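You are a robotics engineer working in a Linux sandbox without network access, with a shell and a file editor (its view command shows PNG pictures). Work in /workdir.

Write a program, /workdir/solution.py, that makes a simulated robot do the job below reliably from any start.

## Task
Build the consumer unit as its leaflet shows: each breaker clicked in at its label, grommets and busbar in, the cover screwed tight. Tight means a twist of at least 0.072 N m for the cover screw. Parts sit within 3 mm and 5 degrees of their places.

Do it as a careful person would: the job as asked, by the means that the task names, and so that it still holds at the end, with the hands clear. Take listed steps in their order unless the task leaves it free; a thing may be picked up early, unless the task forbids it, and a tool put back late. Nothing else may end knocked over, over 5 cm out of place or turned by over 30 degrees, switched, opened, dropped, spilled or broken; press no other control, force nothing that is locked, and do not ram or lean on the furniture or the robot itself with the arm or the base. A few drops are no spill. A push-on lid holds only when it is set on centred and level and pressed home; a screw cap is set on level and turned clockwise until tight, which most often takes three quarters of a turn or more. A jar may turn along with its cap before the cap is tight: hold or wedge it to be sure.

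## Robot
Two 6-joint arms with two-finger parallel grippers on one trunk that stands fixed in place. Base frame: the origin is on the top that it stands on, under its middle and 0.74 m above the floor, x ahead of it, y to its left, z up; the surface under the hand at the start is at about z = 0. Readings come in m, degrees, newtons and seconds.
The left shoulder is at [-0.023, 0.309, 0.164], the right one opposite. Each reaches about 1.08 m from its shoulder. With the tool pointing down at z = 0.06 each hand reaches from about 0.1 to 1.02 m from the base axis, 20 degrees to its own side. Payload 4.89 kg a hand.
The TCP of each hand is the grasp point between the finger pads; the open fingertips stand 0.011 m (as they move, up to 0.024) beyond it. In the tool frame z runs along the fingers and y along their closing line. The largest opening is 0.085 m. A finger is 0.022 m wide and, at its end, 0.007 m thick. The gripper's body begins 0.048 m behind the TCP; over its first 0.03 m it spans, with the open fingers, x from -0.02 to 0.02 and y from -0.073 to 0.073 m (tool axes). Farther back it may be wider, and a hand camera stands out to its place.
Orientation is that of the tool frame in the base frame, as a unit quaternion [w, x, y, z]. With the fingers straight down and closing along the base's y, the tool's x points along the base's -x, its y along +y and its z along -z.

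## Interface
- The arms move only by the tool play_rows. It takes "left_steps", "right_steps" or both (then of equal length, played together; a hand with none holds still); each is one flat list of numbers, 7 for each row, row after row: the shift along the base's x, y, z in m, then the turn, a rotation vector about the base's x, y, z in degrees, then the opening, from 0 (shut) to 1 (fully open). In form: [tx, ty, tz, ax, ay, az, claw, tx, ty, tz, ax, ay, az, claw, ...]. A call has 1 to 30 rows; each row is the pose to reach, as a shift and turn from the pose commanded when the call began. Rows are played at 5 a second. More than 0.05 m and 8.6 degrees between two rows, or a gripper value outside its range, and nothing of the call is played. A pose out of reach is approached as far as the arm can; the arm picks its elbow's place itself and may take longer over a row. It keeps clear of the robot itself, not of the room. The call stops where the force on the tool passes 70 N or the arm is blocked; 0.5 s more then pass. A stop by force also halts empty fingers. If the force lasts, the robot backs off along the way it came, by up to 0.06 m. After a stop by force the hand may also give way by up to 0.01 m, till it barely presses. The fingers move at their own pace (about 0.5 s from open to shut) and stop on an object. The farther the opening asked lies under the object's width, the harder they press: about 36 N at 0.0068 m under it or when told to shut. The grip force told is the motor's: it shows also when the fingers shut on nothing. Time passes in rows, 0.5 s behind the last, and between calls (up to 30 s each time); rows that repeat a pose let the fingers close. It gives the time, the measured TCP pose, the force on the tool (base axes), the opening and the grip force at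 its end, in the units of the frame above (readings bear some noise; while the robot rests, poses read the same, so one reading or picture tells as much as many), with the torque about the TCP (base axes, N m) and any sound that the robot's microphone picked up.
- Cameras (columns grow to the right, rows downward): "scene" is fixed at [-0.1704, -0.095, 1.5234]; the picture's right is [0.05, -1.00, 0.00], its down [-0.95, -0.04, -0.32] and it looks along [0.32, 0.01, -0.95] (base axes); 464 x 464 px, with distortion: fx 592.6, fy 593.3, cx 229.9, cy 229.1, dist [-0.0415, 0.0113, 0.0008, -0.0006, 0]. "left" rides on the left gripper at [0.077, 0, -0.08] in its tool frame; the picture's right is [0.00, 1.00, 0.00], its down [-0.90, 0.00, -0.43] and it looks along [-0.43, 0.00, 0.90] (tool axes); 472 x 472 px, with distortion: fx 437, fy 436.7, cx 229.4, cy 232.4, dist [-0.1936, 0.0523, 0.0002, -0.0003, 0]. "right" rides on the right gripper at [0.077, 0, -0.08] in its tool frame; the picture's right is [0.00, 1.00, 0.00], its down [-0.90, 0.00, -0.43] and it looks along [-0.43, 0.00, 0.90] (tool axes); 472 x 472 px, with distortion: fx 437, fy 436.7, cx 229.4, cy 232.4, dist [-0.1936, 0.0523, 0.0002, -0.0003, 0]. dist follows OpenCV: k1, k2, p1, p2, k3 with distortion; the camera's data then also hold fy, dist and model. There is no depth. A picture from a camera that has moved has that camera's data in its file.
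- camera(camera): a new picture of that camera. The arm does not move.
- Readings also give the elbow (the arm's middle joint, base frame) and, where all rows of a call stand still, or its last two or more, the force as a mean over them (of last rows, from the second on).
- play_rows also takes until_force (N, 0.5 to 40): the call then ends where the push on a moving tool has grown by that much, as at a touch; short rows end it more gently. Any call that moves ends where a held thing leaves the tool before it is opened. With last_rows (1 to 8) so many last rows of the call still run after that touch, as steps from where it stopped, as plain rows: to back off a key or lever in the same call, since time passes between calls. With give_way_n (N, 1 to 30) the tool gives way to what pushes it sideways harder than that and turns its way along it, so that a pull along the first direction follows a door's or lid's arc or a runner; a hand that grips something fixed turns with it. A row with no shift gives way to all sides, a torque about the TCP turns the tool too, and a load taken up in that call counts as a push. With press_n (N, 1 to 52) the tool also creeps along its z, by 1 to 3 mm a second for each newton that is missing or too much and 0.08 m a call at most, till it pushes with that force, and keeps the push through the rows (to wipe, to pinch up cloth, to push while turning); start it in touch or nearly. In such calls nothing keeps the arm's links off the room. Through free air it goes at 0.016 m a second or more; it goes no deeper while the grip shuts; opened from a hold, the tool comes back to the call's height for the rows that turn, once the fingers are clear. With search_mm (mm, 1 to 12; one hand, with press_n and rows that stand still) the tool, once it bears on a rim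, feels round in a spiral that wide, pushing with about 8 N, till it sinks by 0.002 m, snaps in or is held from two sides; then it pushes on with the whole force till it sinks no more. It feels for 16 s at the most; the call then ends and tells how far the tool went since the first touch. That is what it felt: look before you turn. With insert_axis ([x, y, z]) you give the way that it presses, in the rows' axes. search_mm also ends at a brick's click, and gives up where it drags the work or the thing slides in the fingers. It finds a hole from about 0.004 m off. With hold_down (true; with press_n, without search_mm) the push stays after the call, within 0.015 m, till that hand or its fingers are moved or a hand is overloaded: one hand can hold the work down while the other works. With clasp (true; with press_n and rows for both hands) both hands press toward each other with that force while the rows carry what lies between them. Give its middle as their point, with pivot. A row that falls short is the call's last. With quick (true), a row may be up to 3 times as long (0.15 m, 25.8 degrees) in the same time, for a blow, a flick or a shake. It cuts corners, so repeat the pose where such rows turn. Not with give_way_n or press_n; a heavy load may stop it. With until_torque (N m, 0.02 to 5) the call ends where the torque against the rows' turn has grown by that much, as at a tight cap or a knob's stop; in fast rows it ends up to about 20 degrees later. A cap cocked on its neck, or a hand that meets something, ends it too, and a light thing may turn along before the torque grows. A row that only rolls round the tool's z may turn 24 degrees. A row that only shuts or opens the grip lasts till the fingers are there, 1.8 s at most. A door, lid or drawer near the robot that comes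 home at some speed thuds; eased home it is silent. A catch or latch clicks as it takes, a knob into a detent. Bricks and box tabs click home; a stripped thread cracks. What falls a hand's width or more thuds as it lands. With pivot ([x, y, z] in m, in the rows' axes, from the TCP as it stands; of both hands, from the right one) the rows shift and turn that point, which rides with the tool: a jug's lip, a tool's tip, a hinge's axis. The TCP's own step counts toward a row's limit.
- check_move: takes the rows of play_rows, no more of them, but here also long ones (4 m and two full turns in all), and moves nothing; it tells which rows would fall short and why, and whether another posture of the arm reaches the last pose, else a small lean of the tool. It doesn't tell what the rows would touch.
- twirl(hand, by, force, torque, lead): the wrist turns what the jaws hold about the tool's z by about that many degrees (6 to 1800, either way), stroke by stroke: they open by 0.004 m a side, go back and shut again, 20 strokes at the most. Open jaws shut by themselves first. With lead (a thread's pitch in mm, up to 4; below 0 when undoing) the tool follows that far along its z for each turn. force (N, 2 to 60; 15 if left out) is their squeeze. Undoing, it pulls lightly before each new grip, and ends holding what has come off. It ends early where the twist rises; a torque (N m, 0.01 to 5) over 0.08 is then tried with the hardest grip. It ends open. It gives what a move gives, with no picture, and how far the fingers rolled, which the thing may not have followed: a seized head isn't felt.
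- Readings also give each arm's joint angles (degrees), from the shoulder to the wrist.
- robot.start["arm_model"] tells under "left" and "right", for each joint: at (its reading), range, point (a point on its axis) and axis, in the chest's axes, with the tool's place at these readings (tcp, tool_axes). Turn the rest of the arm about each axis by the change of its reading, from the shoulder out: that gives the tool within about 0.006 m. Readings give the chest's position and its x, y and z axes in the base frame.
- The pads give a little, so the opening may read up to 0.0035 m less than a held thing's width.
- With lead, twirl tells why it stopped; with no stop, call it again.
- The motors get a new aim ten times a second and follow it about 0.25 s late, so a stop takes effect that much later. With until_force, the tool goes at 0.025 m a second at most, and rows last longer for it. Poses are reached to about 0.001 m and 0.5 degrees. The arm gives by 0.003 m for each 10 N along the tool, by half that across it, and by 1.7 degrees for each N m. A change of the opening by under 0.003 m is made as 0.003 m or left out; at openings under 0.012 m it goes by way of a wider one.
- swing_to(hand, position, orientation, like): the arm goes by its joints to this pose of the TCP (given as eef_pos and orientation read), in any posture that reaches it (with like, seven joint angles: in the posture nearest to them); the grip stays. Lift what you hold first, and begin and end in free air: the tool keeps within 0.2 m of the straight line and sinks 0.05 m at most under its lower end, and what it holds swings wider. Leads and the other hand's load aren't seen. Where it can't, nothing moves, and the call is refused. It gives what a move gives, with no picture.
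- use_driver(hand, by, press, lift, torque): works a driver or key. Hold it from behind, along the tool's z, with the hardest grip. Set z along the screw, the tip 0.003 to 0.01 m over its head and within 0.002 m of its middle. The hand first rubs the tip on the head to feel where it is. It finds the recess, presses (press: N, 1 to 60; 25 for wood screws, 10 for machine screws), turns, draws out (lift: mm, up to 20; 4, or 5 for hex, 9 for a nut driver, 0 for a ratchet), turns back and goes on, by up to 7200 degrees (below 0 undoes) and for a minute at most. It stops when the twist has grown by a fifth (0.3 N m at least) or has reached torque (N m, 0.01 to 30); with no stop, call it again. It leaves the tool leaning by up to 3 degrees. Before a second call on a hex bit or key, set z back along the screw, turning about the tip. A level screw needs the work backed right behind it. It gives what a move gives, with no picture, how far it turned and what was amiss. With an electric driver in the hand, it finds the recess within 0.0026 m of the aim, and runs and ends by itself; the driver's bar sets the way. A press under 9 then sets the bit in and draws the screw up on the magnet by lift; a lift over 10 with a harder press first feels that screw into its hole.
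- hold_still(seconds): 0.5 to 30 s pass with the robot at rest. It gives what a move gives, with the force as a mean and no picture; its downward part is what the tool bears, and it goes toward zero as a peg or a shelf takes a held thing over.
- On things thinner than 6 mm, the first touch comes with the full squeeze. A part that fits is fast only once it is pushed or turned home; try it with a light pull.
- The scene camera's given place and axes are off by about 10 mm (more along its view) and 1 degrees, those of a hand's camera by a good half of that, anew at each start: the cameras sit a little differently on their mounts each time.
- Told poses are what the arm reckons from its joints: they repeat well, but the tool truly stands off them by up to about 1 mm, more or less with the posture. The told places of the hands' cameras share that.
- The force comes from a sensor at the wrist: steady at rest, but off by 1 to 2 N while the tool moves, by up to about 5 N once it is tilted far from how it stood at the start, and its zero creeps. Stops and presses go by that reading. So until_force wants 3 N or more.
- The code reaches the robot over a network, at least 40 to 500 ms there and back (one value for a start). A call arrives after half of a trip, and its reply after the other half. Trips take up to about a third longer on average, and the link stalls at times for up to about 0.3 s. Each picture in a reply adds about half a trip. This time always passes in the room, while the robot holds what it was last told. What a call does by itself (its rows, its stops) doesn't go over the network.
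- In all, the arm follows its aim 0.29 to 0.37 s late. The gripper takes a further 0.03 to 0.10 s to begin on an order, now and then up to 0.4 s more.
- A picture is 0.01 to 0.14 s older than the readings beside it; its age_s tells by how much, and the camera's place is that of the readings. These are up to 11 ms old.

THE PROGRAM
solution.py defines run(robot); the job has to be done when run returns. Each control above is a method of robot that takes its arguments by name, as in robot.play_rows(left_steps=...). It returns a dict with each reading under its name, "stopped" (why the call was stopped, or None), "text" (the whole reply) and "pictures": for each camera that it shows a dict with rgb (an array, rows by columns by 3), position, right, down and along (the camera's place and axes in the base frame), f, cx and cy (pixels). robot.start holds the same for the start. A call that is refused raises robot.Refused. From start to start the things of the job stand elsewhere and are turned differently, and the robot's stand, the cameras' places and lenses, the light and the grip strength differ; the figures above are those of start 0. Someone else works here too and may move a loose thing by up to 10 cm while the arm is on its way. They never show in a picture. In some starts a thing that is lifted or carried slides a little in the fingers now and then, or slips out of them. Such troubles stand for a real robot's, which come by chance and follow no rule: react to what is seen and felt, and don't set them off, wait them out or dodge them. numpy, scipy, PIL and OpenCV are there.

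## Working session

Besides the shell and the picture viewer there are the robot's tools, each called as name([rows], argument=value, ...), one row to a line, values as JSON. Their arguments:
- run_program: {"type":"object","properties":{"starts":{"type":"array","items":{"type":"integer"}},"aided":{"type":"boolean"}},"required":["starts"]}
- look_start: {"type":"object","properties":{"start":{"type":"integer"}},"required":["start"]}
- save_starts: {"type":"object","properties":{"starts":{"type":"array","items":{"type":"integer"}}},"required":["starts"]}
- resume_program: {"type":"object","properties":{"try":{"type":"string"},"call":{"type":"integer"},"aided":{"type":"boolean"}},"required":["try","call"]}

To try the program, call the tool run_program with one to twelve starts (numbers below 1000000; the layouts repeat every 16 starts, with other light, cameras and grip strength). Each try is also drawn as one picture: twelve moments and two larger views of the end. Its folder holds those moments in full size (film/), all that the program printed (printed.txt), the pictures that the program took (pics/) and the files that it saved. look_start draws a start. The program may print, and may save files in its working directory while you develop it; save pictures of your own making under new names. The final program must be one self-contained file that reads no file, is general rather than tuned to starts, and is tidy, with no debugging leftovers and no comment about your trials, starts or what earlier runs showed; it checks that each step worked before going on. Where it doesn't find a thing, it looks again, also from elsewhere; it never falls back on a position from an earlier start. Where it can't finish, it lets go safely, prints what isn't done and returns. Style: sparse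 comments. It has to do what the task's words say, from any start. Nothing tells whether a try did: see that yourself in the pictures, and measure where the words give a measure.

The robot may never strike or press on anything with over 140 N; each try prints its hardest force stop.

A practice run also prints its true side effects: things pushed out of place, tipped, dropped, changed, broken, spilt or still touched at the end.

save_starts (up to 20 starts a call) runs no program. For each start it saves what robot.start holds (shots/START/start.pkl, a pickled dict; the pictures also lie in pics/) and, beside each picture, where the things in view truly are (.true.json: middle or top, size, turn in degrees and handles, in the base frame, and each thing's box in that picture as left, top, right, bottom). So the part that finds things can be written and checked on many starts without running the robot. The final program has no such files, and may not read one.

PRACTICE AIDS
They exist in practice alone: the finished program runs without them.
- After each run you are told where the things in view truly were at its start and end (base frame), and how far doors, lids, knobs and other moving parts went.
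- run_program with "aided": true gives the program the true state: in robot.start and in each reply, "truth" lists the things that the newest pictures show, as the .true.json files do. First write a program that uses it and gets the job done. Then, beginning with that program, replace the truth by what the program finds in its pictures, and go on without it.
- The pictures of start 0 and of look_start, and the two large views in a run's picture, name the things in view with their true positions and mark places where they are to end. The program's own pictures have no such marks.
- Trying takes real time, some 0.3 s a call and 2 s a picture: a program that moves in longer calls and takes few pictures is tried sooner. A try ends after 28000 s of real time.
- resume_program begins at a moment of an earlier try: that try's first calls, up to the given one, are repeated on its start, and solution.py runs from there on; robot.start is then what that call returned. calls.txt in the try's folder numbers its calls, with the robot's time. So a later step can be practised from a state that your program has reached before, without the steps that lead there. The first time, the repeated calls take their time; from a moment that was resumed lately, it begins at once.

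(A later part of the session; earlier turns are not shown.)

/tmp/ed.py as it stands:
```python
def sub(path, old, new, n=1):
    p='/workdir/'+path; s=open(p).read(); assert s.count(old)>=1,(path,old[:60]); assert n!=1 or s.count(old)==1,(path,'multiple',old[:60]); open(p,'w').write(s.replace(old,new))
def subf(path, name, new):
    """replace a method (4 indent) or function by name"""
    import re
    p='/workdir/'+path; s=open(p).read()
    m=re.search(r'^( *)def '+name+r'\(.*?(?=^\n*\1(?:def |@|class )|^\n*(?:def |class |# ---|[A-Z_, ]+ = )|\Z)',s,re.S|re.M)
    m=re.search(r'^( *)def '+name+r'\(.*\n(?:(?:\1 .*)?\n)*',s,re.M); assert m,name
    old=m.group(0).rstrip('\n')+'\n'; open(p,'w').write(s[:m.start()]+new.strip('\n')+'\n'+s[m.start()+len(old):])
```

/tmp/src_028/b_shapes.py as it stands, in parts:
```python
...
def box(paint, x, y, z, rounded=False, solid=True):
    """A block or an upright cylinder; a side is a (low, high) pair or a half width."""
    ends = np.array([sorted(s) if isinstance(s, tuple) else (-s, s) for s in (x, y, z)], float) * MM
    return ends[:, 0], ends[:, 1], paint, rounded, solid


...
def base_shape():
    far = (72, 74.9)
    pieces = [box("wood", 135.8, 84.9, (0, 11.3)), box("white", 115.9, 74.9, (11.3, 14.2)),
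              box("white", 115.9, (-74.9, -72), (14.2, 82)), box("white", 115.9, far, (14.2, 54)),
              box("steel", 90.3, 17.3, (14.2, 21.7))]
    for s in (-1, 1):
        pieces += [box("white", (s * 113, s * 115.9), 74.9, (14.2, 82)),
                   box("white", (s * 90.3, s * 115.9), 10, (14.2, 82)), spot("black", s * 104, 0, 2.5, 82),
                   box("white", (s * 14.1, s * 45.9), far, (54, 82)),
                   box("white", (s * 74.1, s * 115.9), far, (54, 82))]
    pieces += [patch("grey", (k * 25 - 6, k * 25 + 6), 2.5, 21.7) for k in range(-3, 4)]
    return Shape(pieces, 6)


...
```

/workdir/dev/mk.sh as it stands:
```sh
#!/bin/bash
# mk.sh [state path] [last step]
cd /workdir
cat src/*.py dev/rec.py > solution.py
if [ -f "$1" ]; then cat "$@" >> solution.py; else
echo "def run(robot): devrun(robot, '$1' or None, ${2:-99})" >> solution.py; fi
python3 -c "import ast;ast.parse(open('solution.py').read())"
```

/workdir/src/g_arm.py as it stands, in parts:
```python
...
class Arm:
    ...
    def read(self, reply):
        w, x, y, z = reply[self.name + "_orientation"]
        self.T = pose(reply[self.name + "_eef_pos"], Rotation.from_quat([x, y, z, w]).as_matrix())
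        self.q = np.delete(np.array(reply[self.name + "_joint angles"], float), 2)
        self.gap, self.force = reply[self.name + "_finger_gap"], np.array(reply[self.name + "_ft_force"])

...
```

```bash
cd /workdir; cat src/d_room.py; ls dev; cat dev/sum.sh dev/n.sh
```

```text
# ---------------------------------------------------------------- clearances

class Solids:
    """Posed blocks and cylinders, to measure distances to."""

    def __init__(self, things):
        rows = [(t.T[:3, :3], carry(t.T, t.shape.mid[k]), t.shape.half[k], t.shape.round[k])
                for t in things for k in np.flatnonzero(t.shape.solid)]
        R, mid, self.half, self.round = (np.array(c) for c in zip(*rows))
        self.axes = np.concatenate(R, 1)
        self.offset = np.einsum("mij,mi->mj", R, mid).ravel()

    def gaps(self, balls):
        d = np.abs(balls[:, :3] @ self.axes - self.offset).reshape(len(balls), -1, 3)
        d[:, self.round, 0] = np.hypot(d[:, self.round, 0], d[:, self.round, 1])
        d[:, self.round, 1] = 0
        d -= self.half
        out = np.maximum(d, 0)
        return (np.sqrt((out * out).sum(-1)) + np.minimum(d.max(-1), 0)).min(1) - balls[:, 3]


def moved(T, balls):
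    return np.c_[carry(T, balls[:, :3]), balls[:, 3]]


@functools.lru_cache(64)
def hand_balls(gap):
    """Balls that fill the gripper in the tool frame; the bulky ones have some room to spare."""
    tip, g = tip_reach(gap) / MM, gap / 2 / MM
    balls = [(0, 0, -105, 42), (0, 0, -140, 45), (83, 0, -92, 23), (58, 0, -103, 12),
             (-43, 0, -81, 21), (-43, 0, -99, 21), (0, 0, -67, 22)]
    for s in (-1, 1):
        balls += [(x, s * (g + 3.6), tip - z, 3.6) for x in (-7.4, 0, 7.4) for z in (3.6, 11, 18, 26, 34)]
        balls += [(x, s * (g + y), tip, 0) for x in (-11, 11) for y in (0, 7.2)]
        balls += [(0, s * (g + 7), tip - z, 7.5) for z in (13, 22, 31)]
        balls += [(x, s * (g + y), tip - z, 10) for x in (-10, 10) for y, z in ((8, 49), (20, 48))]
        balls += [(0, s * 24, -72, 23), (0, s * 56, -68, 18), (0, s * (36 + 0.6 * g), tip - 66, 17)]
    return np.array(balls) * MM


@functools.lru_cache(64)
def part_balls(shape):
    """Small balls along the edges of a carried part."""
    P = shape.outline(shape.centre + X)[0]
    _, first = np.unique(np.round(P / 0.008), axis=0, return_index=True)
    P = np.r_[P[first], shape.corners] if not shape.round[shape.solid].any() else P[::2]
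    return np.c_[P, np.zeros(len(P))]


def overlaps(thing, others):
    balls = moved(thing.T, np.r_[part_balls(thing.shape), [[*thing.shape.centre, 0]]])
    return bool(others) and Solids(others).gaps(balls).min() < -0.003


def finger_shape(gap):
    tip, g = tip_reach(gap) / MM, gap / 2 / MM
    pieces = []
    for s in (-1, 1):
        pieces += [box("black", 11.8, (s * (g - 0.7), s * (g + 8.5)), (tip - 39, tip + 0.8)),
                   box("black", 9, (s * g, s * (g + 15)), (tip - 39, tip - 3)),
                   box("black", 20, (s * (g - 2), s * (g + 32)), (-70, tip - 34))]
    return Shape(pieces, 1000)


def tube(r, length):
    return Shape([rod("grey", 0, 0, r, (0, length))], 1000)


FLANGE = tube(76, 30)
FOOT = Shape([rod("grey", 0, 0, 76, (0, 95), solid=False), rod("grey", 0, 0, 77, (37, 95)), rod("grey", 0, 0, 62, (37, 232))], 1000)
HOUSING, UPPER_TUBE, ELBOW, FORE_TUBE = tube(63, 150), tube(52, 425), tube(60, 270), tube(44, 392)
WRIST_TUBE, KNUCKLE = tube(42, 250), tube(42, 160)
GRIPPER = Shape([rod("grey", 0, 0, 42, (-300, -78)), box("grey", 21, 74, (-90, 25)),
                 box("grey", (-57, 102), 20, (-112, -70))], 1000)
MAST = [Thing("mast", Shape([rod("grey", 0, 0, 48, (0, 80)), box("grey", (-100, 68), 28, (80, 104))], 1000), pose()),
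        Thing("mast", Shape([rod("grey", 0, 0, 18, (0, 700)), rod("grey", 0, 0, 110, (700, 1100))], 1000), pose((0, 0, 0.1), ry(-14)))]
SELF_MARGIN = 0.016


def arm_things(chain, q):
    """The links, from the base to the hand."""
    T, side, shoulder, elbow, wrist, out = chain.frames(q)
    across = aiming(side, Z)
    links = [(FOOT, pose(chain.base)), (HOUSING, pose(shoulder + 0.062 * side, across)),
             (UPPER_TUBE, pose(shoulder + 0.138 * side, aiming(elbow - shoulder, side))),
             (FORE_TUBE, pose(elbow + 0.007 * side, aiming(wrist - elbow, side))),
             (ELBOW, pose(elbow - 0.058 * side, across)), (WRIST_TUBE, pose(wrist - 0.06 * side, across)),
             (KNUCKLE, pose(wrist + SIDE * side - 0.055 * out, aiming(out, side))), (GRIPPER, T)]
    return [Thing("arm", shape, place) for shape, place in links]


def arm_balls(chain, q):
    """The tool pose, and balls along the upper arm, the forearm and the wrist."""
    T, side, shoulder, elbow, wrist, out = chain.frames(q)
    knuckle, top = wrist + SIDE * side, T[:3, 3] - HAND * T[:3, 2]

    def row(a, b, n, r):
        return np.c_[a + np.linspace(0, 1, n)[:, None] * (b - a), np.full(n, r)]

    heel = shoulder - 0.03 * unit(elbow - shoulder)
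    upper = [row(shoulder + 0.1 * side, shoulder + 0.175 * side, 3, 0.066), row(heel + 0.138 * side, elbow + 0.138 * side, 9, 0.062),
             row(elbow - 0.02 * side, elbow + 0.17 * side, 4, 0.07)]
    fore = row(elbow, wrist, 9, 0.052)
    joints = [row(wrist - 0.025 * side, knuckle, 5, 0.05), row(knuckle - 0.025 * out, top, 4, 0.05),
              row(top - 0.025 * T[:3, 2], top + 0.07 * T[:3, 2], 4, 0.05)]
    return T, np.concatenate(upper), fore, np.concatenate(joints)


class Space:
    """Tells how clear of the room and of the robot a posture of one arm is."""

    def __init__(self, chain, things, other_arm, stalls, gap, load=None, floor=0.0):
        self.chain, self.stalls, self.floor = chain, stalls, floor
        self.room, self.robot = Solids(things), Solids(other_arm + MAST)
        self.hand = hand_balls(gap) if load is None else np.r_[hand_balls(gap), load]
        self.knuckles = (np.abs(self.hand[:, 1]) > gap / 2 + 0.012) & (self.hand[:, 3] > 0.009)

    def of_hand(self, T):
        return self.room.gaps(moved(T, self.hand)).min()

    def gaps(self, q):
        """To the room, to the robot itself, and down to the floor level."""
        T, upper, fore, wrist = arm_balls(self.chain, q)
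        hand, own = moved(T, self.hand), arm_things(self.chain, q)
        balls = np.r_[hand, wrist, fore, upper]
        bulk = np.where(balls[:, 3] > 0.015, 0.007, 0)
        bulk[:len(hand)] -= 0.011 * self.knuckles
        n, m = len(hand) + len(wrist), len(balls) - len(upper)
        robot = min((self.robot.gaps(balls) + bulk).min(), (Solids(own[:3]).gaps(balls[:n]) + bulk[:n]).min(),
                    Solids(own[3:4]).gaps(hand).min() + 0.007)
        robot = min([robot - SELF_MARGIN] + [effort(q, stall) - 0.04 for stall in self.stalls])
        room = self.room.gaps(balls)
        room[m:] *= 6  # the upper arm's way is known closely, and it can't be lifted
        return np.array([room.min(), robot, (balls[:m, 2] - balls[:m, 3]).min() - self.floor])


LEVERS = np.radians([0.6, 0.6, 0.5, 0.3, 0.27, 0.12])
WAY_MARGINS = np.array([0.018, 0.008, 0.0])


def effort(a, b):
    """Roughly how far the hand goes between two postures."""
    return np.linalg.norm((a - b) * LEVERS, axis=-1)


def route(space, start, goal, margins, rounds=500):
    """Postures that lead from start to goal; near its ends the way may be as tight as they are."""
    ends = [(q, np.minimum(space.gaps(q) - 0.001, margins)) for q in (start, goal)]

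    def fits(q):
        need = np.min([margins] + [gaps for end, gaps in ends if effort(q, end) < 0.15], 0)
        return (space.gaps(q) >= need).all()

    def free(a, b):
        n = math.ceil(effort(a, b) / 0.02)
        return all(fits(a + (b - a) * k / n) for k in sorted(range(1, n + 1), key=lambda k: -(k & -k)))

    def shorten(way):
        if len(way) < 3:
            return way
        far = next(k for k in range(len(way) - 1, 0, -1) if k == 1 or free(way[0], way[k]))
        return way[:1] + shorten(way[far:])

    if free(start, goal):
        return [start, goal]
    for rise in (0.04, 0.1, 0.2):
        way = [start, *(space.chain.ik(shift(z=rise) @ space.chain.fk(q)) for q in (start, goal)), goal]
        if all(q is not None for q in way) and all(free(a, b) for a, b in zip(way, way[1:])):
            return shorten(way)
    rng, trees = np.random.default_rng(1), [[[start]], [[goal]]]
    for k in range(rounds):
        aim = start + rng.random(6) * (goal - start) + rng.normal(size=6) * (15 + k / 8) * [1, 0.6, 0.8, 0.8, 0.6, 1.5]
        aim = np.clip(aim, space.chain.limits[:, 0] + 5, space.chain.limits[:, 1] - 5)
        aim[4] = np.clip(aim[4], 8, 165)
        for side, longest in ((k % 2, 0.25), (1 - k % 2, np.inf)):
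            branch = min(trees[side], key=lambda way: effort(way[-1], aim))
            aim = branch[-1] + (aim - branch[-1]) * min(1, longest / max(effort(branch[-1], aim), 1e-9))
            if not free(branch[-1], aim):
                break
            trees[side].append(branch + [aim])
        else:
            return shorten(trees[0][-1] + trees[1][-1][-2::-1])
    return None
cal0.pkl
cal0.py
cal_0.pkl
cal_1.pkl
cal_10.pkl
cal_11.pkl
cal_12.pkl
cal_13.pkl
cal_14.pkl
cal_15.pkl
cal_2.pkl
cal_3.pkl
cal_4.pkl
cal_5.pkl
cal_6.pkl
cal_7.pkl
cal_8.pkl
cal_9.pkl
e1.py
e2.py
e3.py
e4.py
e5.py
e6.py
e7.py
e8.py
e9.py
fake.py
fitself.py
ims0.pkl
ims1.pkl
ins.py
inv_0.pkl
inv_1.pkl
inv_10.pkl
inv_11.pkl
inv_12.pkl
inv_13.pkl
inv_14.pkl
inv_15.pkl
inv_2.pkl
inv_3.pkl
inv_4.pkl
inv_5.pkl
inv_6.pkl
inv_7.pkl
inv_8.pkl
inv_9.pkl
lib.py
m2.py
m3.py
measure.py
mk.sh
models_p.py
mont.py
n.sh
o1
o2
pv.py
rec.py
replay.py
sdata.pkl
show.py
state_inv0_0.pkl
state_inv10_0.pkl
state_inv11_0.pkl
state_inv12_0.pkl
state_inv13_0.pkl
state_inv14_0.pkl
state_inv15_0.pkl
state_inv1_0.pkl
state_inv2_0.pkl
state_inv3_0.pkl
state_inv4_0.pkl
state_inv5_0.pkl
state_inv6_0.pkl
state_inv7_0.pkl
state_inv8_0.pkl
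state_inv9_0.pkl
state_inv_0.pkl
state_inv_1.pkl
state_inv_10.pkl
state_inv_11.pkl
state_inv_12.pkl
state_inv_13.pkl
state_inv_14.pkl
state_inv_15.pkl
state_inv_2.pkl
state_inv_3.pkl
state_inv_4.pkl
state_inv_5.pkl
state_inv_6.pkl
state_inv_7.pkl
state_inv_8.pkl
state_inv_9.pkl
sum.sh
t_32.py
t_cal.py
t_det.py
t_det2.py
t_det3.py
t_f0.py
t_f1.py
t_f2.py
t_foot.py
t_g1.py
t_hard.py
t_hard2.py
t_inv.py
t_inv2.py
t_plan.py
t_r1.py
t_r2.py
t_r3.py
t_r4.py
t_s1.py
t_s2.py
t_s3.py
t_s4.py
t_screw.py
t_screw2.py
t_screw3.py
t_screw4.py
t_sdata.py
t_self.py
t_sev.py
t_sfit.py
t_slip.py
t_stall.py
t_strip.py
t_sweep.py
t_tilt.py
t_v.py
t_v2.py
t_v3.py
t_v4.py
t_v5.py
t_v6.py
t_v7.py
t_why.py
t_x.py
tab.py
vis0.py
x0.py
x5.py
#!/bin/bash
# sum.sh NNN : troubles and ends of a batch
for d in /workdir/runs/$1_start*; do echo "--- ${d##*/}: $(tail -1 $d/notes.txt | cut -c1-120)"; grep -E "TROUBLE|again|search|gone. .*,.*,|fast| on |CRASH|FAILED" $d/notes.txt | cut -c1-120 | head -${2:-14}; done
#!/bin/bash
# n.sh run from to
awk -v a=$2 -v b=$3 '$1>=a && $1<=b' /workdir/runs/$1/notes.txt | grep -v -E "firm| box |gone. [a-z ]*.0.$| gap " | cut -c1-${4:-110}
```

```bash
cd /workdir; cat src/e_find.py src/e_screw.py
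```

```text
# ---------------------------------------------------------------- searching the table

CELL, BINS = 0.002, 12


def unveiled(view, things):
    """Which pixels show none of these things."""
    coarse = view.size // 4 + 1
    rays, eye = view.rays(np.indices(coarse).reshape(2, -1).T * 4.0), view.T[:3, 3]
    ground = eye + rays * (eye[2] / np.maximum(-rays[:, 2:], 0.1))
    free = in_sight(eye, ground, things).reshape(coarse)
    free = cv2.erode(free.astype(np.uint8), np.ones((3, 3), np.uint8))
    u, v = ((np.arange(n) + 2) // 4 for n in view.size)
    return free[np.ix_(u.clip(0, coarse[0] - 1), v.clip(0, coarse[1] - 1))].T > 0


def edge_rays(view, free):
    """The picture's edge points as pairs of rays, a step apart along the edge, and their strengths."""
    gx, gy = (cv2.Sobel(view.rgb, cv2.CV_32F, *d) / 8 for d in ((1, 0), (0, 1)))
    xx, yy, xy = (gx * gx).sum(2), (gy * gy).sum(2), (gx * gy).sum(2)
    size = np.sqrt(xx + yy)
    v, u = np.nonzero((size > 1.5 * view.grain) & free)
    angle = np.arctan2(2 * xy[v, u], (xx - yy)[v, u]) / 2
    uv, normal = np.c_[u, v].astype(float), np.c_[np.cos(angle), np.sin(angle)]
    a, c = (ndimage.map_coordinates(size, (uv + s * normal).T[::-1], order=1) for s in (-1, 1))
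    b = size[v, u]
    peak = (b >= a) & (b > c) & ((uv > 1) & (uv < view.size - 2)).all(1)
    uv = (uv + normal * (0.5 * (a - c) / np.where(peak, a - 2 * b + c, -1))[:, None])[peak]
    strength = (b ** 2 / (b ** 2 + (3 * view.grain) ** 2))[peak]
    return view.rays(uv), view.rays(uv + normal[peak, ::-1] * [-1, 1]), strength


class Survey:
    """Edges of many pictures, laid on level planes: at their own height they agree."""

    def __init__(self, views, low, high):
        self.views, self.low = views, np.array(low, float)
        self.size = np.ceil((np.array(high) - low) / CELL).astype(int)
        self.free = [unveiled(v, v.hides) for v in views]
        self.forget([])

    def forget(self, known):
        """Leaves out the edges that these things account for."""
        self.bare = [free & unveiled(v, known) for v, free in zip(self.views, self.free)]
        self.rays, self.levels = [edge_rays(v, bare) for v, bare in zip(self.views, self.bare)], {}

    def grid(self, every, z):
        coarse = self.size // every + 1
        return np.c_[self.low + np.indices(coarse).reshape(2, -1).T * every * CELL, np.full(coarse.prod(), z)], coarse

    def spread_out(self, values, coarse, every):
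        warp = np.array([[every, 0, 0], [0, every, 0]], float)
        return cv2.warpAffine(values.reshape(coarse).astype(np.float32), warp, tuple(map(int, self.size[::-1])),
                              borderMode=cv2.BORDER_REPLICATE)

    def cover(self, z):
        """How many pictures show each cell of this level."""
        (grid, coarse), count = self.grid(6, z), 0
        for view, free in zip(self.views, self.free):
            uv = view.project(grid)
            u, v = np.clip(uv, 0, view.size - 1).astype(int).T
            count = count + (free[v, u] & ((uv > 1) & (uv < view.size - 2)).all(1))
        return self.spread_out(count, coarse, 6)

    def level(self, z):
        z = round(z / 0.003) * 0.003
        if z not in self.levels:
            total = np.zeros((*self.size, BINS), np.float32)
            for view, (a, b, strength) in zip(self.views, self.rays):
                eye = view.T[:3, 3]
                p, q = (eye[:2] + r[:, :2] * ((z - eye[2]) / np.minimum(r[:, 2], -1e-3))[:, None] for r in (a, b))
                cell = np.round((p - self.low) / CELL).astype(int)
                keep = ((cell >= 0) & (cell < self.size)).all(1) & (a[:, 2] < -0.4)
                if not keep.any():
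                    continue
                bins = np.arctan2(*(q - p)[keep].T[::-1]) / np.pi * BINS
                first = cell[keep].min(0)
                i, j = (cell[keep] - first).T
                marks = np.zeros((i.max() + 1, j.max() + 1, BINS), np.float32)
                for k in (np.floor(bins), np.ceil(bins)):
                    np.maximum.at(marks, (i, j, k.astype(int) % BINS), strength[keep])
                marks = cv2.addWeighted(marks, 1 / 3, cv2.dilate(marks, np.ones((3, 3), np.uint8)), 2 / 3, 0)
                total[first[0]:first[0] + len(marks), first[1]:first[1] + marks.shape[1]] += marks
            total = np.ascontiguousarray(total.transpose(2, 0, 1)) / (np.maximum(self.cover(z), 1) + 0.7)
            self.levels[z] = (100 * np.clip(total - cv2.blur(total.mean(0), (9, 9)), 0, 1)).astype(np.uint8)
        return self.levels[z]

    def sweep(self, shape, rest, most, span=180, taken=()):
        """The likeliest poses of a shape that rests like this, with their shares of matching edges."""
        centre = carry(rest, shape.centre) * [1, 1, 0]
        points, tangents = shape.outline(carry(inv(rest), centre + Z))
        P, along = carry(rest, points) - centre, tangents @ rest[:3, :3].T
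        eyes = [carry(inv(rest), centre + rz(a) @ [0.3, 0, 1]) for a in range(45, 360, 90)]
        open_sky = sum(shape.cast(eye, points - eye)[0] > 1 - 0.8 * MM for eye in eyes)
        keep = np.flatnonzero((np.abs(along[:, 2]) < 0.9) & (open_sky >= 3) & (P[:, 2] < 0.085))
        keep = keep[np.unique(np.linspace(0, len(keep) - 1, 70).astype(int))]
        P, along = P[keep], along[keep]
        radius = np.hypot(P[:, 0], P[:, 1]).max()
        size = np.ptp(P, axis=0)
        slim = [1.1 * size[0], 0] if size[0] > 1.5 * size[1] and size[1] < 0.03 else None
        pad, (n, m) = int(radius / CELL) + 2, self.size
        maps = {z: np.pad(self.level(z), ((0, 0), (pad, pad), (pad, pad))) for z in set(P[:, 2].round(3))}
        best, yaws = np.zeros((n, m), np.uint16), np.zeros((n, m), np.float32)
        for yaw in np.linspace(-span, span, math.ceil(2 * span / min(10, math.degrees(0.004 / radius))) + 1):
            cells = np.round((P @ rz(yaw).T)[:, :2] / CELL).astype(int) + pad
            bins = np.round((np.arctan2(along[:, 1], along[:, 0]) + math.radians(yaw)) / np.pi * BINS).astype(int)
            total = np.zeros((n, m), np.uint16)
            for z, k, (i, j) in zip(P[:, 2].round(3), bins % BINS, cells):
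                total += maps[z][k, i:i + n, j:j + m]
            if slim:
                step = np.round(rz(yaw)[:2, :2] @ slim / CELL).astype(int)
                total = cv2.subtract(total, (np.roll(total, step, (0, 1)) + np.roll(total, -step, (0, 1))) // 3)
            yaws[total > best] = yaw
            best = np.maximum(best, total)
        for thing in taken:
            self.fill(best, carry(thing.T, thing.shape.corners), 0)
        found = []
        for _ in range(most):
            i, j = np.unravel_index(best.argmax(), best.shape)
            place = pose([*(self.low + CELL * np.array([i, j])), 0], rz(yaws[i, j]))
            found.append((best[i, j] / 100 / len(P), place @ pose(-centre) @ rest))
            cv2.circle(best, (int(j), int(i)), 5, 0, -1)
        return found

    def pick_out(self, wanted, known, tilted, hints):
        """The things that show best, with their scores; wanted holds (name, shape, rests, how many), hints (name, pose)."""
        found, best = [], []
        for name, shape, rests, count in wanted:
            guesses = [T for rest in rests for _, T in self.sweep(shape, rest, count + 2, taken=known)]
            for T in guesses:
                T, score, seen = fit(shape, T, self.views, reaches=(5, 3, 2, 2), others=known)
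                found.append((score * (seen > 25), count, Thing(name, shape, T)))
                hints = hints + [(name, T)] * bool(tilted and score > 0.3)
            for T in (T for hinted, T in hints if hinted is name):
                T, score, seen = fit(shape, T, self.views, TILTED if tilted else ON_TABLE, reaches=(8, 6, 4, 3, 2, 2), others=known)
                found.append(((score - 0.05 * tilted) * (seen > 25) * is_borne(shape, T, known), count, Thing(name, shape, T)))
        for score, count, thing in sorted(found, key=lambda f: -f[0]):
            if sum(t.name is thing.name for _, t in best) < count and not overlaps(thing, [t for _, t in best]):
                best.append((score, thing))
        return best

    def specks(self, most):
        """Small, lone, glinting spots on the bare table, the plainest first."""
        grid, coarse = self.grid(1, 0.003)
        total, count = np.zeros((2, *coarse), np.float32)
        for view, bare in zip(self.views, self.bare):
            light = np.log(view.rgb.mean(2) + 8)
            busy = cv2.GaussianBlur(np.abs(light - cv2.GaussianBlur(light, (0, 0), 2.5)), (0, 0), 1.5)
            uv = view.project(grid).reshape(*coarse, 2).astype(np.float32)
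            shown = cv2.remap(bare.astype(np.float32), uv, None, cv2.INTER_NEAREST)
            total += shown * np.sqrt(cv2.remap(busy, uv, None, cv2.INTER_LINEAR))
            count += shown
        busy = (total / (count + 0.1)) ** 2
        ring = np.abs(np.hypot(*np.indices((21, 21)) - 10) - 8.5) < 1.5
        lone = cv2.GaussianBlur(busy, (0, 0), 2) - 0.6 * cv2.dilate(busy, ring.astype(np.uint8))
        lone[cv2.erode(count, np.ones((3, 3), np.uint8)) < 1] = 0
        found = []
        for _ in range(most):
            i, j = np.unravel_index(lone.argmax(), lone.shape)
            found.append((float(lone[i, j]), np.array([*(self.low + CELL * np.array([i, j])), 0.003])))
            cv2.circle(lone, (int(j), int(i)), 7, 0, -1)
        return found

    def fill(self, chart, points, value):
        cells = np.round((points[:, :2] - self.low) / CELL).astype(np.int32)[:, ::-1]
        cv2.fillConvexPoly(chart, cv2.convexHull(np.ascontiguousarray(cells)), value)

    def foreign(self, things):
        """Blocks around the coloured patches of the table that no known thing accounts for."""
        grid, coarse = self.grid(3, 0.01)
        seen, coloured = np.zeros((2, len(grid)))
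        for view in self.views:
            free = view.sees(grid, things)
            if free.sum() > 100:
                colours = np.log(view.sample(view.project(grid[free]))[:, 0] + 8)
                hues = colours[:, [0, 2]] - colours[:, [1]]
                seen[free] += 1
                coloured[free] += np.linalg.norm(hues - np.median(hues, 0), axis=1) > 0.2
        mask = (self.spread_out(coloured > 0.7 * seen, coarse, 3) > 0.5).astype(np.uint8)
        mask = cv2.morphologyEx(mask, cv2.MORPH_OPEN, np.ones((7, 7), np.uint8))
        blocks = []
        for outline in cv2.findContours(mask, cv2.RETR_EXTERNAL, cv2.CHAIN_APPROX_SIMPLE)[0]:
            middle, size, yaw = cv2.minAreaRect(np.ascontiguousarray(outline[..., ::-1]))
            a, b = np.array(size) * CELL / 2 / MM
            if min(a, b) > 16:
                shape = Shape([box("wood", a + 3, b + 3, (0, 25)), box("wood", a - 15, b - 15, (0, 85))], 1000)
                blocks.append(Thing("foreign", shape, pose([*(self.low + CELL * np.array(middle)), 0], rz(yaw))))
        return blocks


ROUGH = spread((20, 20, 10), (0.8, 0.8, 5))


def spot_box(view, around, reach, rest, span):
    """Where one picture, taken at its word, has the box."""
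    guesses = Survey([view], around[:2] - reach - 0.15, around[:2] + reach + 0.15).sweep(BASE, rest, 3, span)
    fits = [fit(BASE, T @ turn(rz(a)), [view], ROUGH, reaches=(8, 6, 4, 3, 2, 2)) for _, T in guesses for a in (0, 180)]
    return max(fits, key=lambda f: f[1] * f[2] ** 0.3)


def calibrate(mount, T, views):
    """Fits the box and the hand camera's true place together; mount is changed in place."""
    mount[:] = np.eye(4)
    pinned = []
    for view in views:
        place, score, _ = spot_box(view, T[:3, 3], 0.02, turn(rz(heading(T[:3, 0]))), 2)
        if score > 0.5:
            pinned.append((place, Edges(BASE, place, view).pin(place)))
    if len(pinned) < 3:
        return T, 0.0
    yaw = heading(sum(place[:3, 0] for place, _ in pinned))
    pinned = [e for place, e in pinned if place[:3, 0] @ rz(yaw)[:, 0] > 0]
    T = T0 = pose(T[:3, 3] * [1, 1, 0], rz(yaw))
    x, sigma = np.zeros(12), np.r_[spread((30, 30, 0.5), (0.2, 0.2, 10)), spread((5, 5, 9), (0.6, 0.6, 0.6))]
    for reach in (100, 20, 4, 3, 2):
        seen = pinned if reach > 10 else [Edges(BASE, T, v).search(T, reach) for v in views]
        for width in (0.8, 0.55, 0.4):
            H, b = np.diag(sigma ** -2.0), -x / sigma ** 2
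            for e in seen:
                miss, w, P, slope = e.match(T, width * reach)
                J = np.c_[twist_rows(P, slope, T[:3, 3], np.eye(3)),
                          -twist_rows(P, slope, e.view.T[:3, 3], e.view.told[:3, :3])]
                H += J.T @ (J * w[:, None])
                b += J.T @ (miss * w)
            x = x + np.linalg.solve(H, b)
            T, mount[:] = nudge(T0, x[:6], T0[:3, 3], np.eye(3)), pose(x[6:9], from_rotvec(x[9:]))
    return T, sorted(e.match(T, 1.6)[1].sum() / max(e.weight.sum(), 1) for e in seen)[1]


# ---------------------------------------------------------------- seeing screws

def screw_outline(T, eye):
    """Points around a screw's silhouette, and the way out at each."""
    sight = unit(carry(inv(T), eye))
    side = unit(np.cross(Z, sight))
    front = np.cross(side, Z) * np.sign(sight[2])
    marks = [(s * r * side + z * Z, s * side) for r, low, high in ((2.25, -13.6, 0), (4.3, 0, 3.8))
             for z in np.arange(low + 0.5, high) for s in (-1, 1)]
    for r, z, way, hidden in ((1.95, -13.8, -1, 0), (3.8, 3.8, 1, 0), (4.3, 0, -1, 2.75)):
        for t in np.arange(0.4 - r, r, 0.9):
            if abs(t) >= hidden:
                d = math.sqrt(r * r - t * t)
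                marks.append((t * side - way * d * front + z * Z, t * abs(sight[2]) * side + way * max(d, 0.2 * r) * Z))
    points, out = np.array(marks).transpose(1, 0, 2)
    return carry(T, points * MM), unit(out) @ T[:3, :3].T


def match_screw(poses, shifts, views, others=()):
    """Of these poses and shifts, the one with the best outline, glints within and calm without; and its score."""
    scores, middle = np.zeros((len(poses), len(shifts))), carry(poses[0], SCREW.centre)
    for view in views:
        light = np.log(view.rgb.mean(2) + 12)
        busy = cv2.GaussianBlur(np.abs(light - cv2.GaussianBlur(light, (0, 0), 1.5)), (0, 0), 0.8)
        chart = np.dstack([cv2.Sobel(light, -1, 1, 0) / 8, cv2.Sobel(light, -1, 0, 1) / 8, busy / (busy + 0.015)])
        slide = (view.project(middle + shifts) - view.project(middle))[:, None]
        scale = view.f[0] * MM / np.linalg.norm(middle - view.T[:3, 3])
        for row, T in zip(scores, poses):
            points, out = screw_outline(T, view.T[:3, 3])
            shown, uv = view.sees(points, others), view.project(points)
            if shown.sum() >= 12:
                uv, out = uv[shown], unit(view.project(points + 1e-4 * out) - uv)[shown]
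                on, within, without = (cv2.remap(chart, np.float32(uv + mm * scale * out + slide), None, cv2.INTER_LINEAR)
                                       for mm in (0, -1.2, 1.8))
                step = np.abs((on[..., :2] * out).sum(-1))
                row += (step / (step + 0.04) + 0.5 * (within[..., 2] - without[..., 2])).sum(1) / (0.3 * len(shown) + 0.7 * len(uv))
    i, k = np.unravel_index(scores.argmax(), scores.shape)
    return pose(shifts[k]) @ poses[i], scores[i, k] / len(views)


def lattice(reach, step):
    ticks = np.arange(-reach, reach + step / 2, step) * MM
    return np.array([(x, y, 0) for x in ticks for y in ticks])


SCREW_LYING = pose((0, 0, 0.0041), ry(79.5))


def lying_screw(near, views, others, reach, yaw=None):
    """The pose and the score of a screw that lies within reach (mm) of a point."""
    def turned(point, headings):
        rest = pose(-carry(SCREW_LYING, SCREW.centre) * [1, 1, 0]) @ SCREW_LYING
        return [pose(point * [1, 1, 0], rz(a)) @ rest for a in headings]

    T, _ = match_screw(turned(near, range(0, 360, 8) if yaw is None else [yaw]), lattice(reach, 0.6), views, others)
    yaws = heading(T[:3, 2]) + np.arange(-9, 10, 1.5) if yaw is None else [yaw]
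    return match_screw(turned(carry(T, SCREW.centre), yaws), lattice(1, 0.2), views, others)
```

```bash
cd /workdir; python3 - <<'E'
exec(open('/tmp/ed.py').read())
sub('src/b_shapes.py','''                   box("white", (s * 74.1, s * 115.9), far, (54, 82))]
''','''                   box("white", (s * 74.1, s * 115.9), far, (54, 82)),
                   box("green" if s > 0 else "blue", (s * 18, s * 98.5), (-69, -57), (14.2, 21)),
                   box("wood", (s * 19, s * 97.5), (-67, -59), (21, 28.5))]
''')
E
dev/mk.sh; echo ok
```

```text
ok
```

run_program(starts=[32,39,41,23,25,18,27,30], aided=true)

```text
start 32: the program ran to its end; ended at 874 s after 323 calls; force stops 0; side effects: none; picture: runs/030_start32/film.png
truly, at the start (base frame, m): comb busbar middle [0.121, 0.03, 0.014], turned 97.0 degrees; cable grommet middle [0.248, 0.208, 0.015], turned -46.0 degrees; cable grommet middle [0.084, 0.134, 0.015], turned -62.0 degrees; cable grommet middle [0.175, 0.102, 0.015], turned 36.0 degrees; consumer unit cover middle [0.376, 0.268, 0.013], turned -92.0 degrees; main switch middle [0.485, -0.407, 0.018], turned 166.0 degrees; earth leakage breaker middle [0.183, -0.152, 0.018], turned 86.0 degrees; oven breaker middle [0.184, -0.325, 0.041], turned -94.0 degrees; hob breaker middle [0.436, -0.18, 0.041], turned -83.0 degrees; socket breaker middle [0.371, -0.32, 0.041], turned -82.0 degrees; fan breaker middle [0.188, -0.236, 0.041], turned -96.0 degrees; lighting breaker middle [0.303, -0.24, 0.041], turned -104.0 degrees; blanking piece middle [0.235, -0.376, 0.036], turned -106.0 degrees; electric cross screwdriver middle [0.492, -0.271, 0.159], turned -72.0 degrees; way bar (green end pushed in: it drives in;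 red: o middle [0.488, -0.273, 0.108], slid to 0.005 (shut -0.005, open 0.005); electric cross screwdriver shaft middle [0.493, -0.271, 0.055], turned to 0.0 degrees (shut 0.0, open 360.0)
truly, at the end (base frame, m): comb busbar middle [0.121, 0.03, 0.014], turned 97.0 degrees; cable grommet middle [0.429, -0.075, 0.067], turned -90.0 degrees; cable grommet middle [0.429, 0.045, 0.067], turned -90.0 degrees; cable grommet middle [0.429, -0.015, 0.067], turned -89.0 degrees; consumer unit cover middle [0.376, 0.268, 0.013], turned -92.0 degrees; main switch middle [0.3, -0.477, 0.018], turned 60.0 degrees; earth leakage breaker middle [0.183, -0.152, 0.018], turned 86.0 degrees; oven breaker middle [0.184, -0.325, 0.041], turned -94.0 degrees; hob breaker middle [0.436, -0.18, 0.041], turned -83.0 degrees; socket breaker middle [0.371, -0.32, 0.041], turned -82.0 degrees; fan breaker middle [0.188, -0.236, 0.041], turned -96.0 degrees; lighting breaker middle [0.303, -0.24, 0.041], turned -104.0 degrees; blanking piece middle [0.235, -0.376, 0.036], turned -106.0 degrees; cover screw middle [0.131, 0.235, 0.003], turned 109.0 degrees
truly, parts that move: way bar (green end pushed in: it drives in; red: o slides from -5 (shut) to 5 (open) mm: 5 at the start, 5 to 5 on the way, 5 at the end; electric cross screwdriver shaft turns from 0 (shut) to 360 (open) degrees: 0 at the start, 0 to 0 on the way, 0 at the end
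FAILED main switch the main switch slipped from the fingers

start 39: the program ran to its end; ended at 1420 s after 497 calls; force stops 0; side effects: none; picture: runs/030_start39/film.png
truly, at the start (base frame, m): comb busbar middle [0.136, 0.058, 0.014], turned 91.0 degrees; cable grommet middle [0.105, 0.226, 0.015], turned -38.0 degrees; cable grommet middle [0.097, 0.134, 0.015], turned -11.0 degrees; cable grommet middle [0.174, 0.071, 0.015], turned 156.0 degrees; consumer unit cover middle [0.37, 0.322, 0.013], turned 15.0 degrees; main switch middle [0.443, -0.439, 0.018], turned 93.0 degrees; earth leakage breaker middle [0.192, -0.18, 0.018], turned -128.0 degrees; oven breaker middle [0.281, -0.316, 0.041], turned -68.0 degrees; hob breaker middle [0.351, -0.183, 0.041], turned -98.0 degrees; socket breaker middle [0.337, -0.416, 0.041], turned -97.0 degrees; fan breaker middle [0.176, -0.282, 0.041], turned -100.0 degrees; lighting breaker middle [0.348, -0.244, 0.041], turned -94.0 degrees; blanking piece middle [0.306, -0.369, 0.036], turned -91.0 degrees; electric cross screwdriver middle [0.482, -0.281, 0.159], turned -107.0 degrees; way bar (green end pushed in: it drives in; red: o middle [0.478, -0.28, 0.108], slid to 0.005 (shut -0.005, open 0.005); consumer unit leaflet middle [0.614, 0.015, 0.133], turned -90.0 degrees
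truly, at the end (base frame, m): cable grommet middle [0.429, -0.074, 0.067], turned -90.0 degrees; cable grommet middle [0.429, 0.045, 0.067], turned -90.0 degrees; cable grommet middle [0.429, -0.015, 0.067], turned 90.0 degrees; consumer unit cover middle [0.355, -0.014, 0.09], turned -90.0 degrees; main switch middle [0.355, 0.057, 0.058], turned -90.0 degrees; earth leakage breaker middle [0.355, 0.021, 0.058], turned -90.0 degrees; oven breaker middle [0.355, -0.006, 0.058], turned -90.0 degrees; hob breaker middle [0.355, -0.024, 0.058], turned -90.0 degrees; socket breaker middle [0.355, -0.042, 0.058], turned -90.0 degrees; fan breaker middle [0.355, -0.06, 0.058], turned -90.0 degrees; lighting breaker middle [0.355, -0.078, 0.058], turned -90.0 degrees; blanking piece middle [0.355, -0.096, 0.053], turned -90.0 degrees; cover screw middle [0.355, 0.089, 0.081], turned -34.0 degrees
truly, parts that move: way bar (green end pushed in: it drives in; red: o slides from -5 (shut) to 5 (open) mm: 5 at the start, 5 to 5 on the way, 5 at the end; electric cross screwdriver shaft turns from 0 (shut) to 360 (open) degrees: 0 at the start, 0 to 0 on the way, 0 at the end

start 41: the program ran to its end; ended at 1228 s after 484 calls; force stops 0; side effects: none; picture: runs/030_start41/film.png
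truly, at the start (base frame, m): comb busbar middle [0.182, -0.067, 0.005], turned 8.0 degrees; cable grommet middle [0.128, 0.14, 0.015], turned -91.0 degrees; cable grommet middle [0.175, 0.071, 0.015], turned -124.0 degrees; consumer unit cover middle [0.378, 0.325, 0.013], turned -85.0 degrees; main switch middle [0.295, -0.41, 0.018], turned 44.0 degrees; earth leakage breaker middle [0.158, -0.141, 0.018], turned -133.0 degrees; oven breaker middle [0.144, -0.228, 0.041], turned -75.0 degrees; hob breaker middle [0.299, -0.155, 0.041], turned -84.0 degrees; socket breaker middle [0.348, -0.307, 0.041], turned -100.0 degrees; fan breaker middle [0.267, -0.227, 0.041], turned -111.0 degrees; lighting breaker middle [0.387, -0.253, 0.041], turned -68.0 degrees; blanking piece middle [0.189, -0.3, 0.036], turned -96.0 degrees; cover screw middle [0.259, 0.364, 0.004], turned 175.0 degrees; electric cross screwdriver middle [0.508, -0.229, 0.159], turned -71.0 degrees; way bar (green end pushed in: it drives in; red: o middle [0.503, -0.231, 0.108], slid to 0.005 (shut -0.005, open 0.005); electric cross screwdriver shaft middle [0.508, -0.229, 0.055], turned to 0.0 degrees (shut 0.0, open 360.0)
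truly, at the end (base frame, m): consumer unit cover middle [0.355, 0.035, 0.09], turned -90.0 degrees; main switch middle [0.355, 0.107, 0.058], turned -90.0 degrees; earth leakage breaker middle [0.355, 0.071, 0.058], turned -90.0 degrees; oven breaker middle [0.355, 0.044, 0.058], turned -90.0 degrees; hob breaker middle [0.355, 0.026, 0.058], turned -90.0 degrees; socket breaker middle [0.355, 0.008, 0.058], turned -90.0 degrees; fan breaker middle [0.355, -0.01, 0.058], turned -90.0 degrees; lighting breaker middle [0.355, -0.028, 0.058], turned -90.0 degrees; blanking piece middle [0.355, -0.046, 0.053], turned 90.0 degrees; cover screw middle [0.057, 0.339, 0.003], turned -139.0 degrees
truly, parts that move: way bar (green end pushed in: it drives in; red: o slides from -5 (shut) to 5 (open) mm: 5 at the start, 5 to 5 on the way, 5 at the end; electric cross screwdriver shaft turns from 0 (shut) to 360 (open) degrees: 0 at the start, 0 to 0 on the way, 0 at the end
FAILED screw 2 no hand can get at the screw

start 23: the program ran to its end; ended at 1521 s after 502 calls; force stops 0; side effects: none; picture: runs/030_start23/film.png
truly, at the start (base frame, m): cable grommet middle [0.174, 0.071, 0.015], turned 156.0 degrees; consumer unit cover middle [0.37, 0.322, 0.013], turned 15.0 degrees; main switch middle [0.443, -0.439, 0.018], turned 93.0 degrees; earth leakage breaker middle [0.192, -0.18, 0.018], turned -128.0 degrees; oven breaker middle [0.281, -0.316, 0.041], turned -68.0 degrees; hob breaker middle [0.351, -0.183, 0.041], turned -98.0 degrees; socket breaker middle [0.337, -0.416, 0.041], turned -97.0 degrees; fan breaker middle [0.176, -0.282, 0.041], turned -100.0 degrees; lighting breaker middle [0.348, -0.244, 0.041],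 turned -94.0 degrees; blanking piece middle [0.306, -0.369, 0.036], turned -91.0 degrees; cover screw middle [0.203, 0.388, 0.004], turned 22.0 degrees; electric cross screwdriver middle [0.482, -0.281, 0.159], turned -107.0 degrees; way bar (green end pushed in: it drives in; red: o middle [0.478, -0.28, 0.108], slid to 0.005 (shut -0.005, open 0.005); electric cross screwdriver shaft middle [0.483, -0.281, 0.055], turned to 0.0 degrees (shut 0.0, open 360.0); tool block middle [0.483, -0.281, 0.035], turned -107.0 degrees; consumer unit leaflet middle [0.614, 0.015, 0.133], turned -90.0 degrees
truly, at the end (base frame, m): consumer unit cover middle [0.355, -0.015, 0.09], turned -90.0 degrees; main switch middle [0.355, 0.057, 0.058], turned -90.0 degrees; earth leakage breaker middle [0.355, 0.021, 0.058], turned -90.0 degrees; oven breaker middle [0.355, -0.006, 0.058], turned -90.0 degrees; hob breaker middle [0.355, -0.024, 0.058], turned -90.0 degrees; socket breaker middle [0.355, -0.042, 0.058], turned -90.0 degrees; fan breaker middle [0.355, -0.06, 0.058], turned -90.0 degrees; lighting breaker middle [0.355, -0.078, 0.058], turned -90.0 degrees; blanking piece middle [0.355, -0.096, 0.053], turned -90.0 degrees; cover screw middle [0.355, -0.119, 0.081], turned 135.0 degrees
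truly, parts that move: way bar (green end pushed in: it drives in; red: o slides from -5 (shut) to 5 (open) mm: 5 at the start, 5 to 5 on the way, 5 at the end; electric cross screwdriver shaft turns from 0 (shut) to 360 (open) degrees: 0 at the start, -4646.4 to 0 on the way, -4646.4 at the end

start 25: the program ran to its end; ended at 1293 s after 501 calls; force stops 0; side effects: none; picture: runs/030_start25/film.png
truly, at the start (base frame, m): comb busbar middle [0.182, -0.067, 0.005], turned 8.0 degrees; cable grommet middle [0.073, 0.223, 0.015], turned -156.0 degrees; cable grommet middle [0.128, 0.14, 0.015], turned -91.0 degrees; cable grommet middle [0.175, 0.071, 0.015], turned -124.0 degrees; consumer unit cover middle [0.378, 0.325, 0.013], turned -85.0 degrees; main switch middle [0.295, -0.41, 0.018], turned 44.0 degrees; earth leakage breaker middle [0.158, -0.141, 0.018], turned -133.0 degrees; oven breaker middle [0.144, -0.228, 0.041], turned -75.0 degrees; hob breaker middle [0.299, -0.155, 0.041], turned -84.0 degrees; socket breaker middle [0.348, -0.307, 0.041], turned -100.0 degrees; fan breaker middle [0.267, -0.227, 0.041], turned -111.0 degrees; lighting breaker middle [0.387, -0.253, 0.041], turned -68.0 degrees; blanking piece middle [0.189, -0.3, 0.036], turned -96.0 degrees; electric cross screwdriver middle [0.508, -0.229, 0.159], turned -71.0 degrees; consumer unit leaflet middle [0.602, 0.105, 0.133], turned -88.0 degrees; way bar (green end pushed in: it drives in; red: o middle [0.503, -0.231, 0.108], slid to 0.005 (shut -0.005, open 0.005)
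truly, at the end (base frame, m): cable grommet middle [0.429, -0.025, 0.067], turned -90.0 degrees; cable grommet middle [0.429, 0.095, 0.067], turned -90.0 degrees; cable grommet middle [0.429, 0.035, 0.067], turned -90.0 degrees; consumer unit cover middle [0.355, 0.035, 0.09], turned -90.0 degrees; main switch middle [0.355, 0.107, 0.058], turned -90.0 degrees; earth leakage breaker middle [0.355, 0.071, 0.058], turned -90.0 degrees; oven breaker middle [0.355, 0.044, 0.058], turned -90.0 degrees; hob breaker middle [0.355, 0.026, 0.058], turned -90.0 degrees; socket breaker middle [0.355, 0.008, 0.058], turned -90.0 degrees; fan breaker middle [0.355, -0.01, 0.058], turned -90.0 degrees; lighting breaker middle [0.355, -0.028, 0.058], turned -90.0 degrees; blanking piece middle [0.355, -0.046, 0.053], turned 90.0 degrees; cover screw middle [0.355, -0.069, 0.081], turned -173.0 degrees; cover screw middle [0.355, 0.139, 0.081], turned -35.0 degrees
truly, parts that move: way bar (green end pushed in: it drives in; red: o slides from -5 (shut) to 5 (open) mm: 5 at the start, 5 to 5 on the way, 5 at the end; electric cross screwdriver shaft turns from 0 (shut) to 360 (open) degrees: 0 at the start, 0 to 0 on the way, 0 at the end

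start 18: the program ran to its end; ended at 1219 s after 470 calls; force stops 0; side effects: none; picture: runs/030_start18/film.png
truly, at the start (base frame, m): comb busbar middle [0.132, 0.036, 0.014], turned 50.0 degrees; cable grommet middle [0.149, 0.242, 0.015], turned -23.0 degrees; cable grommet middle [0.21, 0.16, 0.023], turned -90.0 degrees; cable grommet middle [0.21, 0.1, 0.023], turned -90.0 degrees; consumer unit cover middle [0.361, 0.274, 0.013], turned -97.0 degrees; main switch middle [0.02, -0.166, 0.018], turned 127.0 degrees; earth leakage breaker middle [0.189, -0.136, 0.018], turned 76.0 degrees; oven breaker middle [0.223, -0.306, 0.041], turned -87.0 degrees; hob breaker middle [0.383, -0.212, 0.041], turned -89.0 degrees; socket breaker middle [0.376, -0.358, 0.041], turned -86.0 degrees; fan breaker middle [0.261, -0.24, 0.041], turned -82.0 degrees; lighting breaker middle [0.381, -0.29, 0.041], turned -66.0 degrees; blanking piece middle [0.146, -0.256, 0.036], turned -80.0 degrees; consumer unit leaflet middle [0.579, 0.022, 0.133], turned -90.0 degrees; electric cross screwdriver middle [0.504, -0.285, 0.159], turned -108.0 degrees; tool block middle [0.505, -0.285, 0.035], turned -108.0 degrees
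truly, at the end (base frame, m): consumer unit cover middle [0.355, -0.015, 0.09], turned -90.0 degrees; main switch middle [0.355, 0.057, 0.058], turned -90.0 degrees; earth leakage breaker middle [0.355, 0.021, 0.058], turned -90.0 degrees; oven breaker middle [0.355, -0.006, 0.058], turned -90.0 degrees; hob breaker middle [0.355, -0.024, 0.058], turned -90.0 degrees; socket breaker middle [0.355, -0.042, 0.058], turned -90.0 degrees; fan breaker middle [0.355, -0.06, 0.058], turned -90.0 degrees; lighting breaker middle [0.355, -0.078, 0.058], turned -90.0 degrees; blanking piece middle [0.355, -0.096, 0.053], turned 90.0 degrees; cover screw middle [0.355, -0.119, 0.081], turned 120.0 degrees
truly, parts that move: way bar (green end pushed in: it drives in; red: o slides from -5 (shut) to 5 (open) mm: 5 at the start, 5 to 5 on the way, 5 at the end; electric cross screwdriver shaft turns from 0 (shut) to 360 (open) degrees: 0 at the start, 0 to 0 on the way, 0 at the end

start 27: the program ran to its end; ended at 1358 s after 475 calls; force stops 0; side effects: none; picture: runs/030_start27/film.png
truly, at the start (base frame, m): comb busbar middle [0.094, -0.014, 0.014], turned -74.0 degrees; cable grommet middle [0.147, 0.28, 0.015], turned 123.0 degrees; cable grommet middle [0.147, 0.209, 0.015], turned -80.0 degrees; consumer unit cover middle [0.362, 0.267, 0.013], turned -96.0 degrees; main switch middle [0.482, -0.426, 0.018], turned 27.0 degrees; earth leakage breaker middle [0.142, -0.157, 0.018], turned 19.0 degrees; oven breaker middle [0.306, -0.311, 0.041], turned -82.0 degrees; hob breaker middle [0.361, -0.208, 0.041], turned -70.0 degrees; socket breaker middle [0.328, -0.422, 0.041], turned -95.0 degrees; fan breaker middle [0.186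, -0.273, 0.041], turned -108.0 degrees; lighting breaker middle [0.392, -0.271, 0.041], turned -89.0 degrees; blanking piece middle [0.186, -0.333, 0.036], turned -109.0 degrees; electric cross screwdriver middle [0.491, -0.283, 0.159], turned -101.0 degrees; way bar (green end pushed in: it drives in; red: o middle [0.487, -0.282, 0.108], slid to 0.005 (shut -0.005, open 0.005); electric cross screwdriver shaft middle [0.492, -0.283, 0.055], turned to 0.0 degrees (shut 0.0, open 360.0); consumer unit leaflet middle [0.61, 0.075, 0.133], turned -93.0 degrees
truly, at the end (base frame, m): cable grommet middle [0.429, 0.045, 0.067], turned 90.0 degrees; cable grommet middle [0.429, -0.075, 0.067], turned 90.0 degrees; cable grommet middle [0.429, -0.015, 0.067], turned -90.0 degrees; consumer unit cover middle [0.355, -0.014, 0.09], turned -90.0 degrees; main switch middle [0.355, 0.057, 0.058], turned -90.0 degrees; earth leakage breaker middle [0.355, 0.021, 0.058], turned -90.0 degrees; oven breaker middle [0.355, -0.006, 0.058], turned -90.0 degrees; hob breaker middle [0.355, -0.024, 0.058], turned -90.0 degrees; socket breaker middle [0.355, -0.042, 0.058], turned -90.0 degrees; fan breaker middle [0.355, -0.06, 0.058], turned -90.0 degrees; lighting breaker middle [0.355, -0.078, 0.058], turned -90.0 degrees; blanking piece middle [0.355, -0.096, 0.053], turned 90.0 degrees; cover screw middle [0.355, -0.119, 0.081], turned 134.0 degrees; cover screw middle [0.355, 0.089, 0.081], turned -15.0 degrees
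truly, parts that move: way bar (green end pushed in: it drives in; red: o slides from -5 (shut) to 5 (open) mm: 5 at the start, 5 to 5 on the way, 5 at the end; electric cross screwdriver shaft turns from 0 (shut) to 360 (open) degrees: 0 at the start, 0 to 0 on the way, 0 at the end

start 30: the program ran to its end; ended at 1581 s after 599 calls; force stops 0; side effects: none; picture: runs/030_start30/film.png
truly, at the start (base frame, m): comb busbar middle [0.125, -0.204, 0.014], turned 132.0 degrees; cable grommet middle [0.118, -0.012, 0.015], turned -158.0 degrees; cable grommet middle [0.176, -0.111, 0.015], turned -113.0 degrees; cable grommet middle [0.06, -0.169, 0.015], turned -105.0 degrees; consumer unit cover middle [0.378, 0.077, 0.013], turned 113.0 degrees; main switch middle [0.414, -0.521, 0.041], turned -89.0 degrees; earth leakage breaker middle [0.216, -0.383, 0.018], turned 176.0 degrees; hob breaker middle [0.438, -0.411, 0.041], turned -84.0 degrees; socket breaker middle [0.388, -0.582, 0.041], turned -112.0 degrees; lighting breaker middle [0.362, -0.46, 0.041], turned -96.0 degrees; cover screw middle [0.093, 0.116, 0.003], turned 71.0 degrees; cover screw middle [0.054, 0.085, 0.004], turned 177.0 degrees; consumer unit leaflet middle [0.612, -0.16, 0.133], turned -89.0 degrees
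truly, at the end (base frame, m): consumer unit cover middle [0.355, -0.214, 0.09], turned -90.0 degrees; main switch middle [0.355, -0.143, 0.058], turned -90.0 degrees; earth leakage breaker middle [0.355, -0.179, 0.058], turned -90.0 degrees; oven breaker middle [0.355, -0.206, 0.058], turned -90.0 degrees; hob breaker middle [0.355, -0.224, 0.058], turned -90.0 degrees; socket breaker middle [0.355, -0.242, 0.058], turned -90.0 degrees; fan breaker middle [0.355, -0.26, 0.058], turned -90.0 degrees; lighting breaker middle [0.355, -0.278, 0.058], turned -90.0 degrees; blanking piece middle [0.355, -0.296, 0.053], turned 90.0 degrees
truly, parts that move: way bar (green end pushed in: it drives in; red: o slides from -5 (shut) to 5 (open) mm: 5 at the start, 5 to 5 on the way, 5 at the end; electric cross screwdriver shaft turns from 0 (shut) to 360 (open) degrees: 0 at the start, 0 to 0 on the way, 0 at the end
FAILED screw 2 no hand can get at the screw
```

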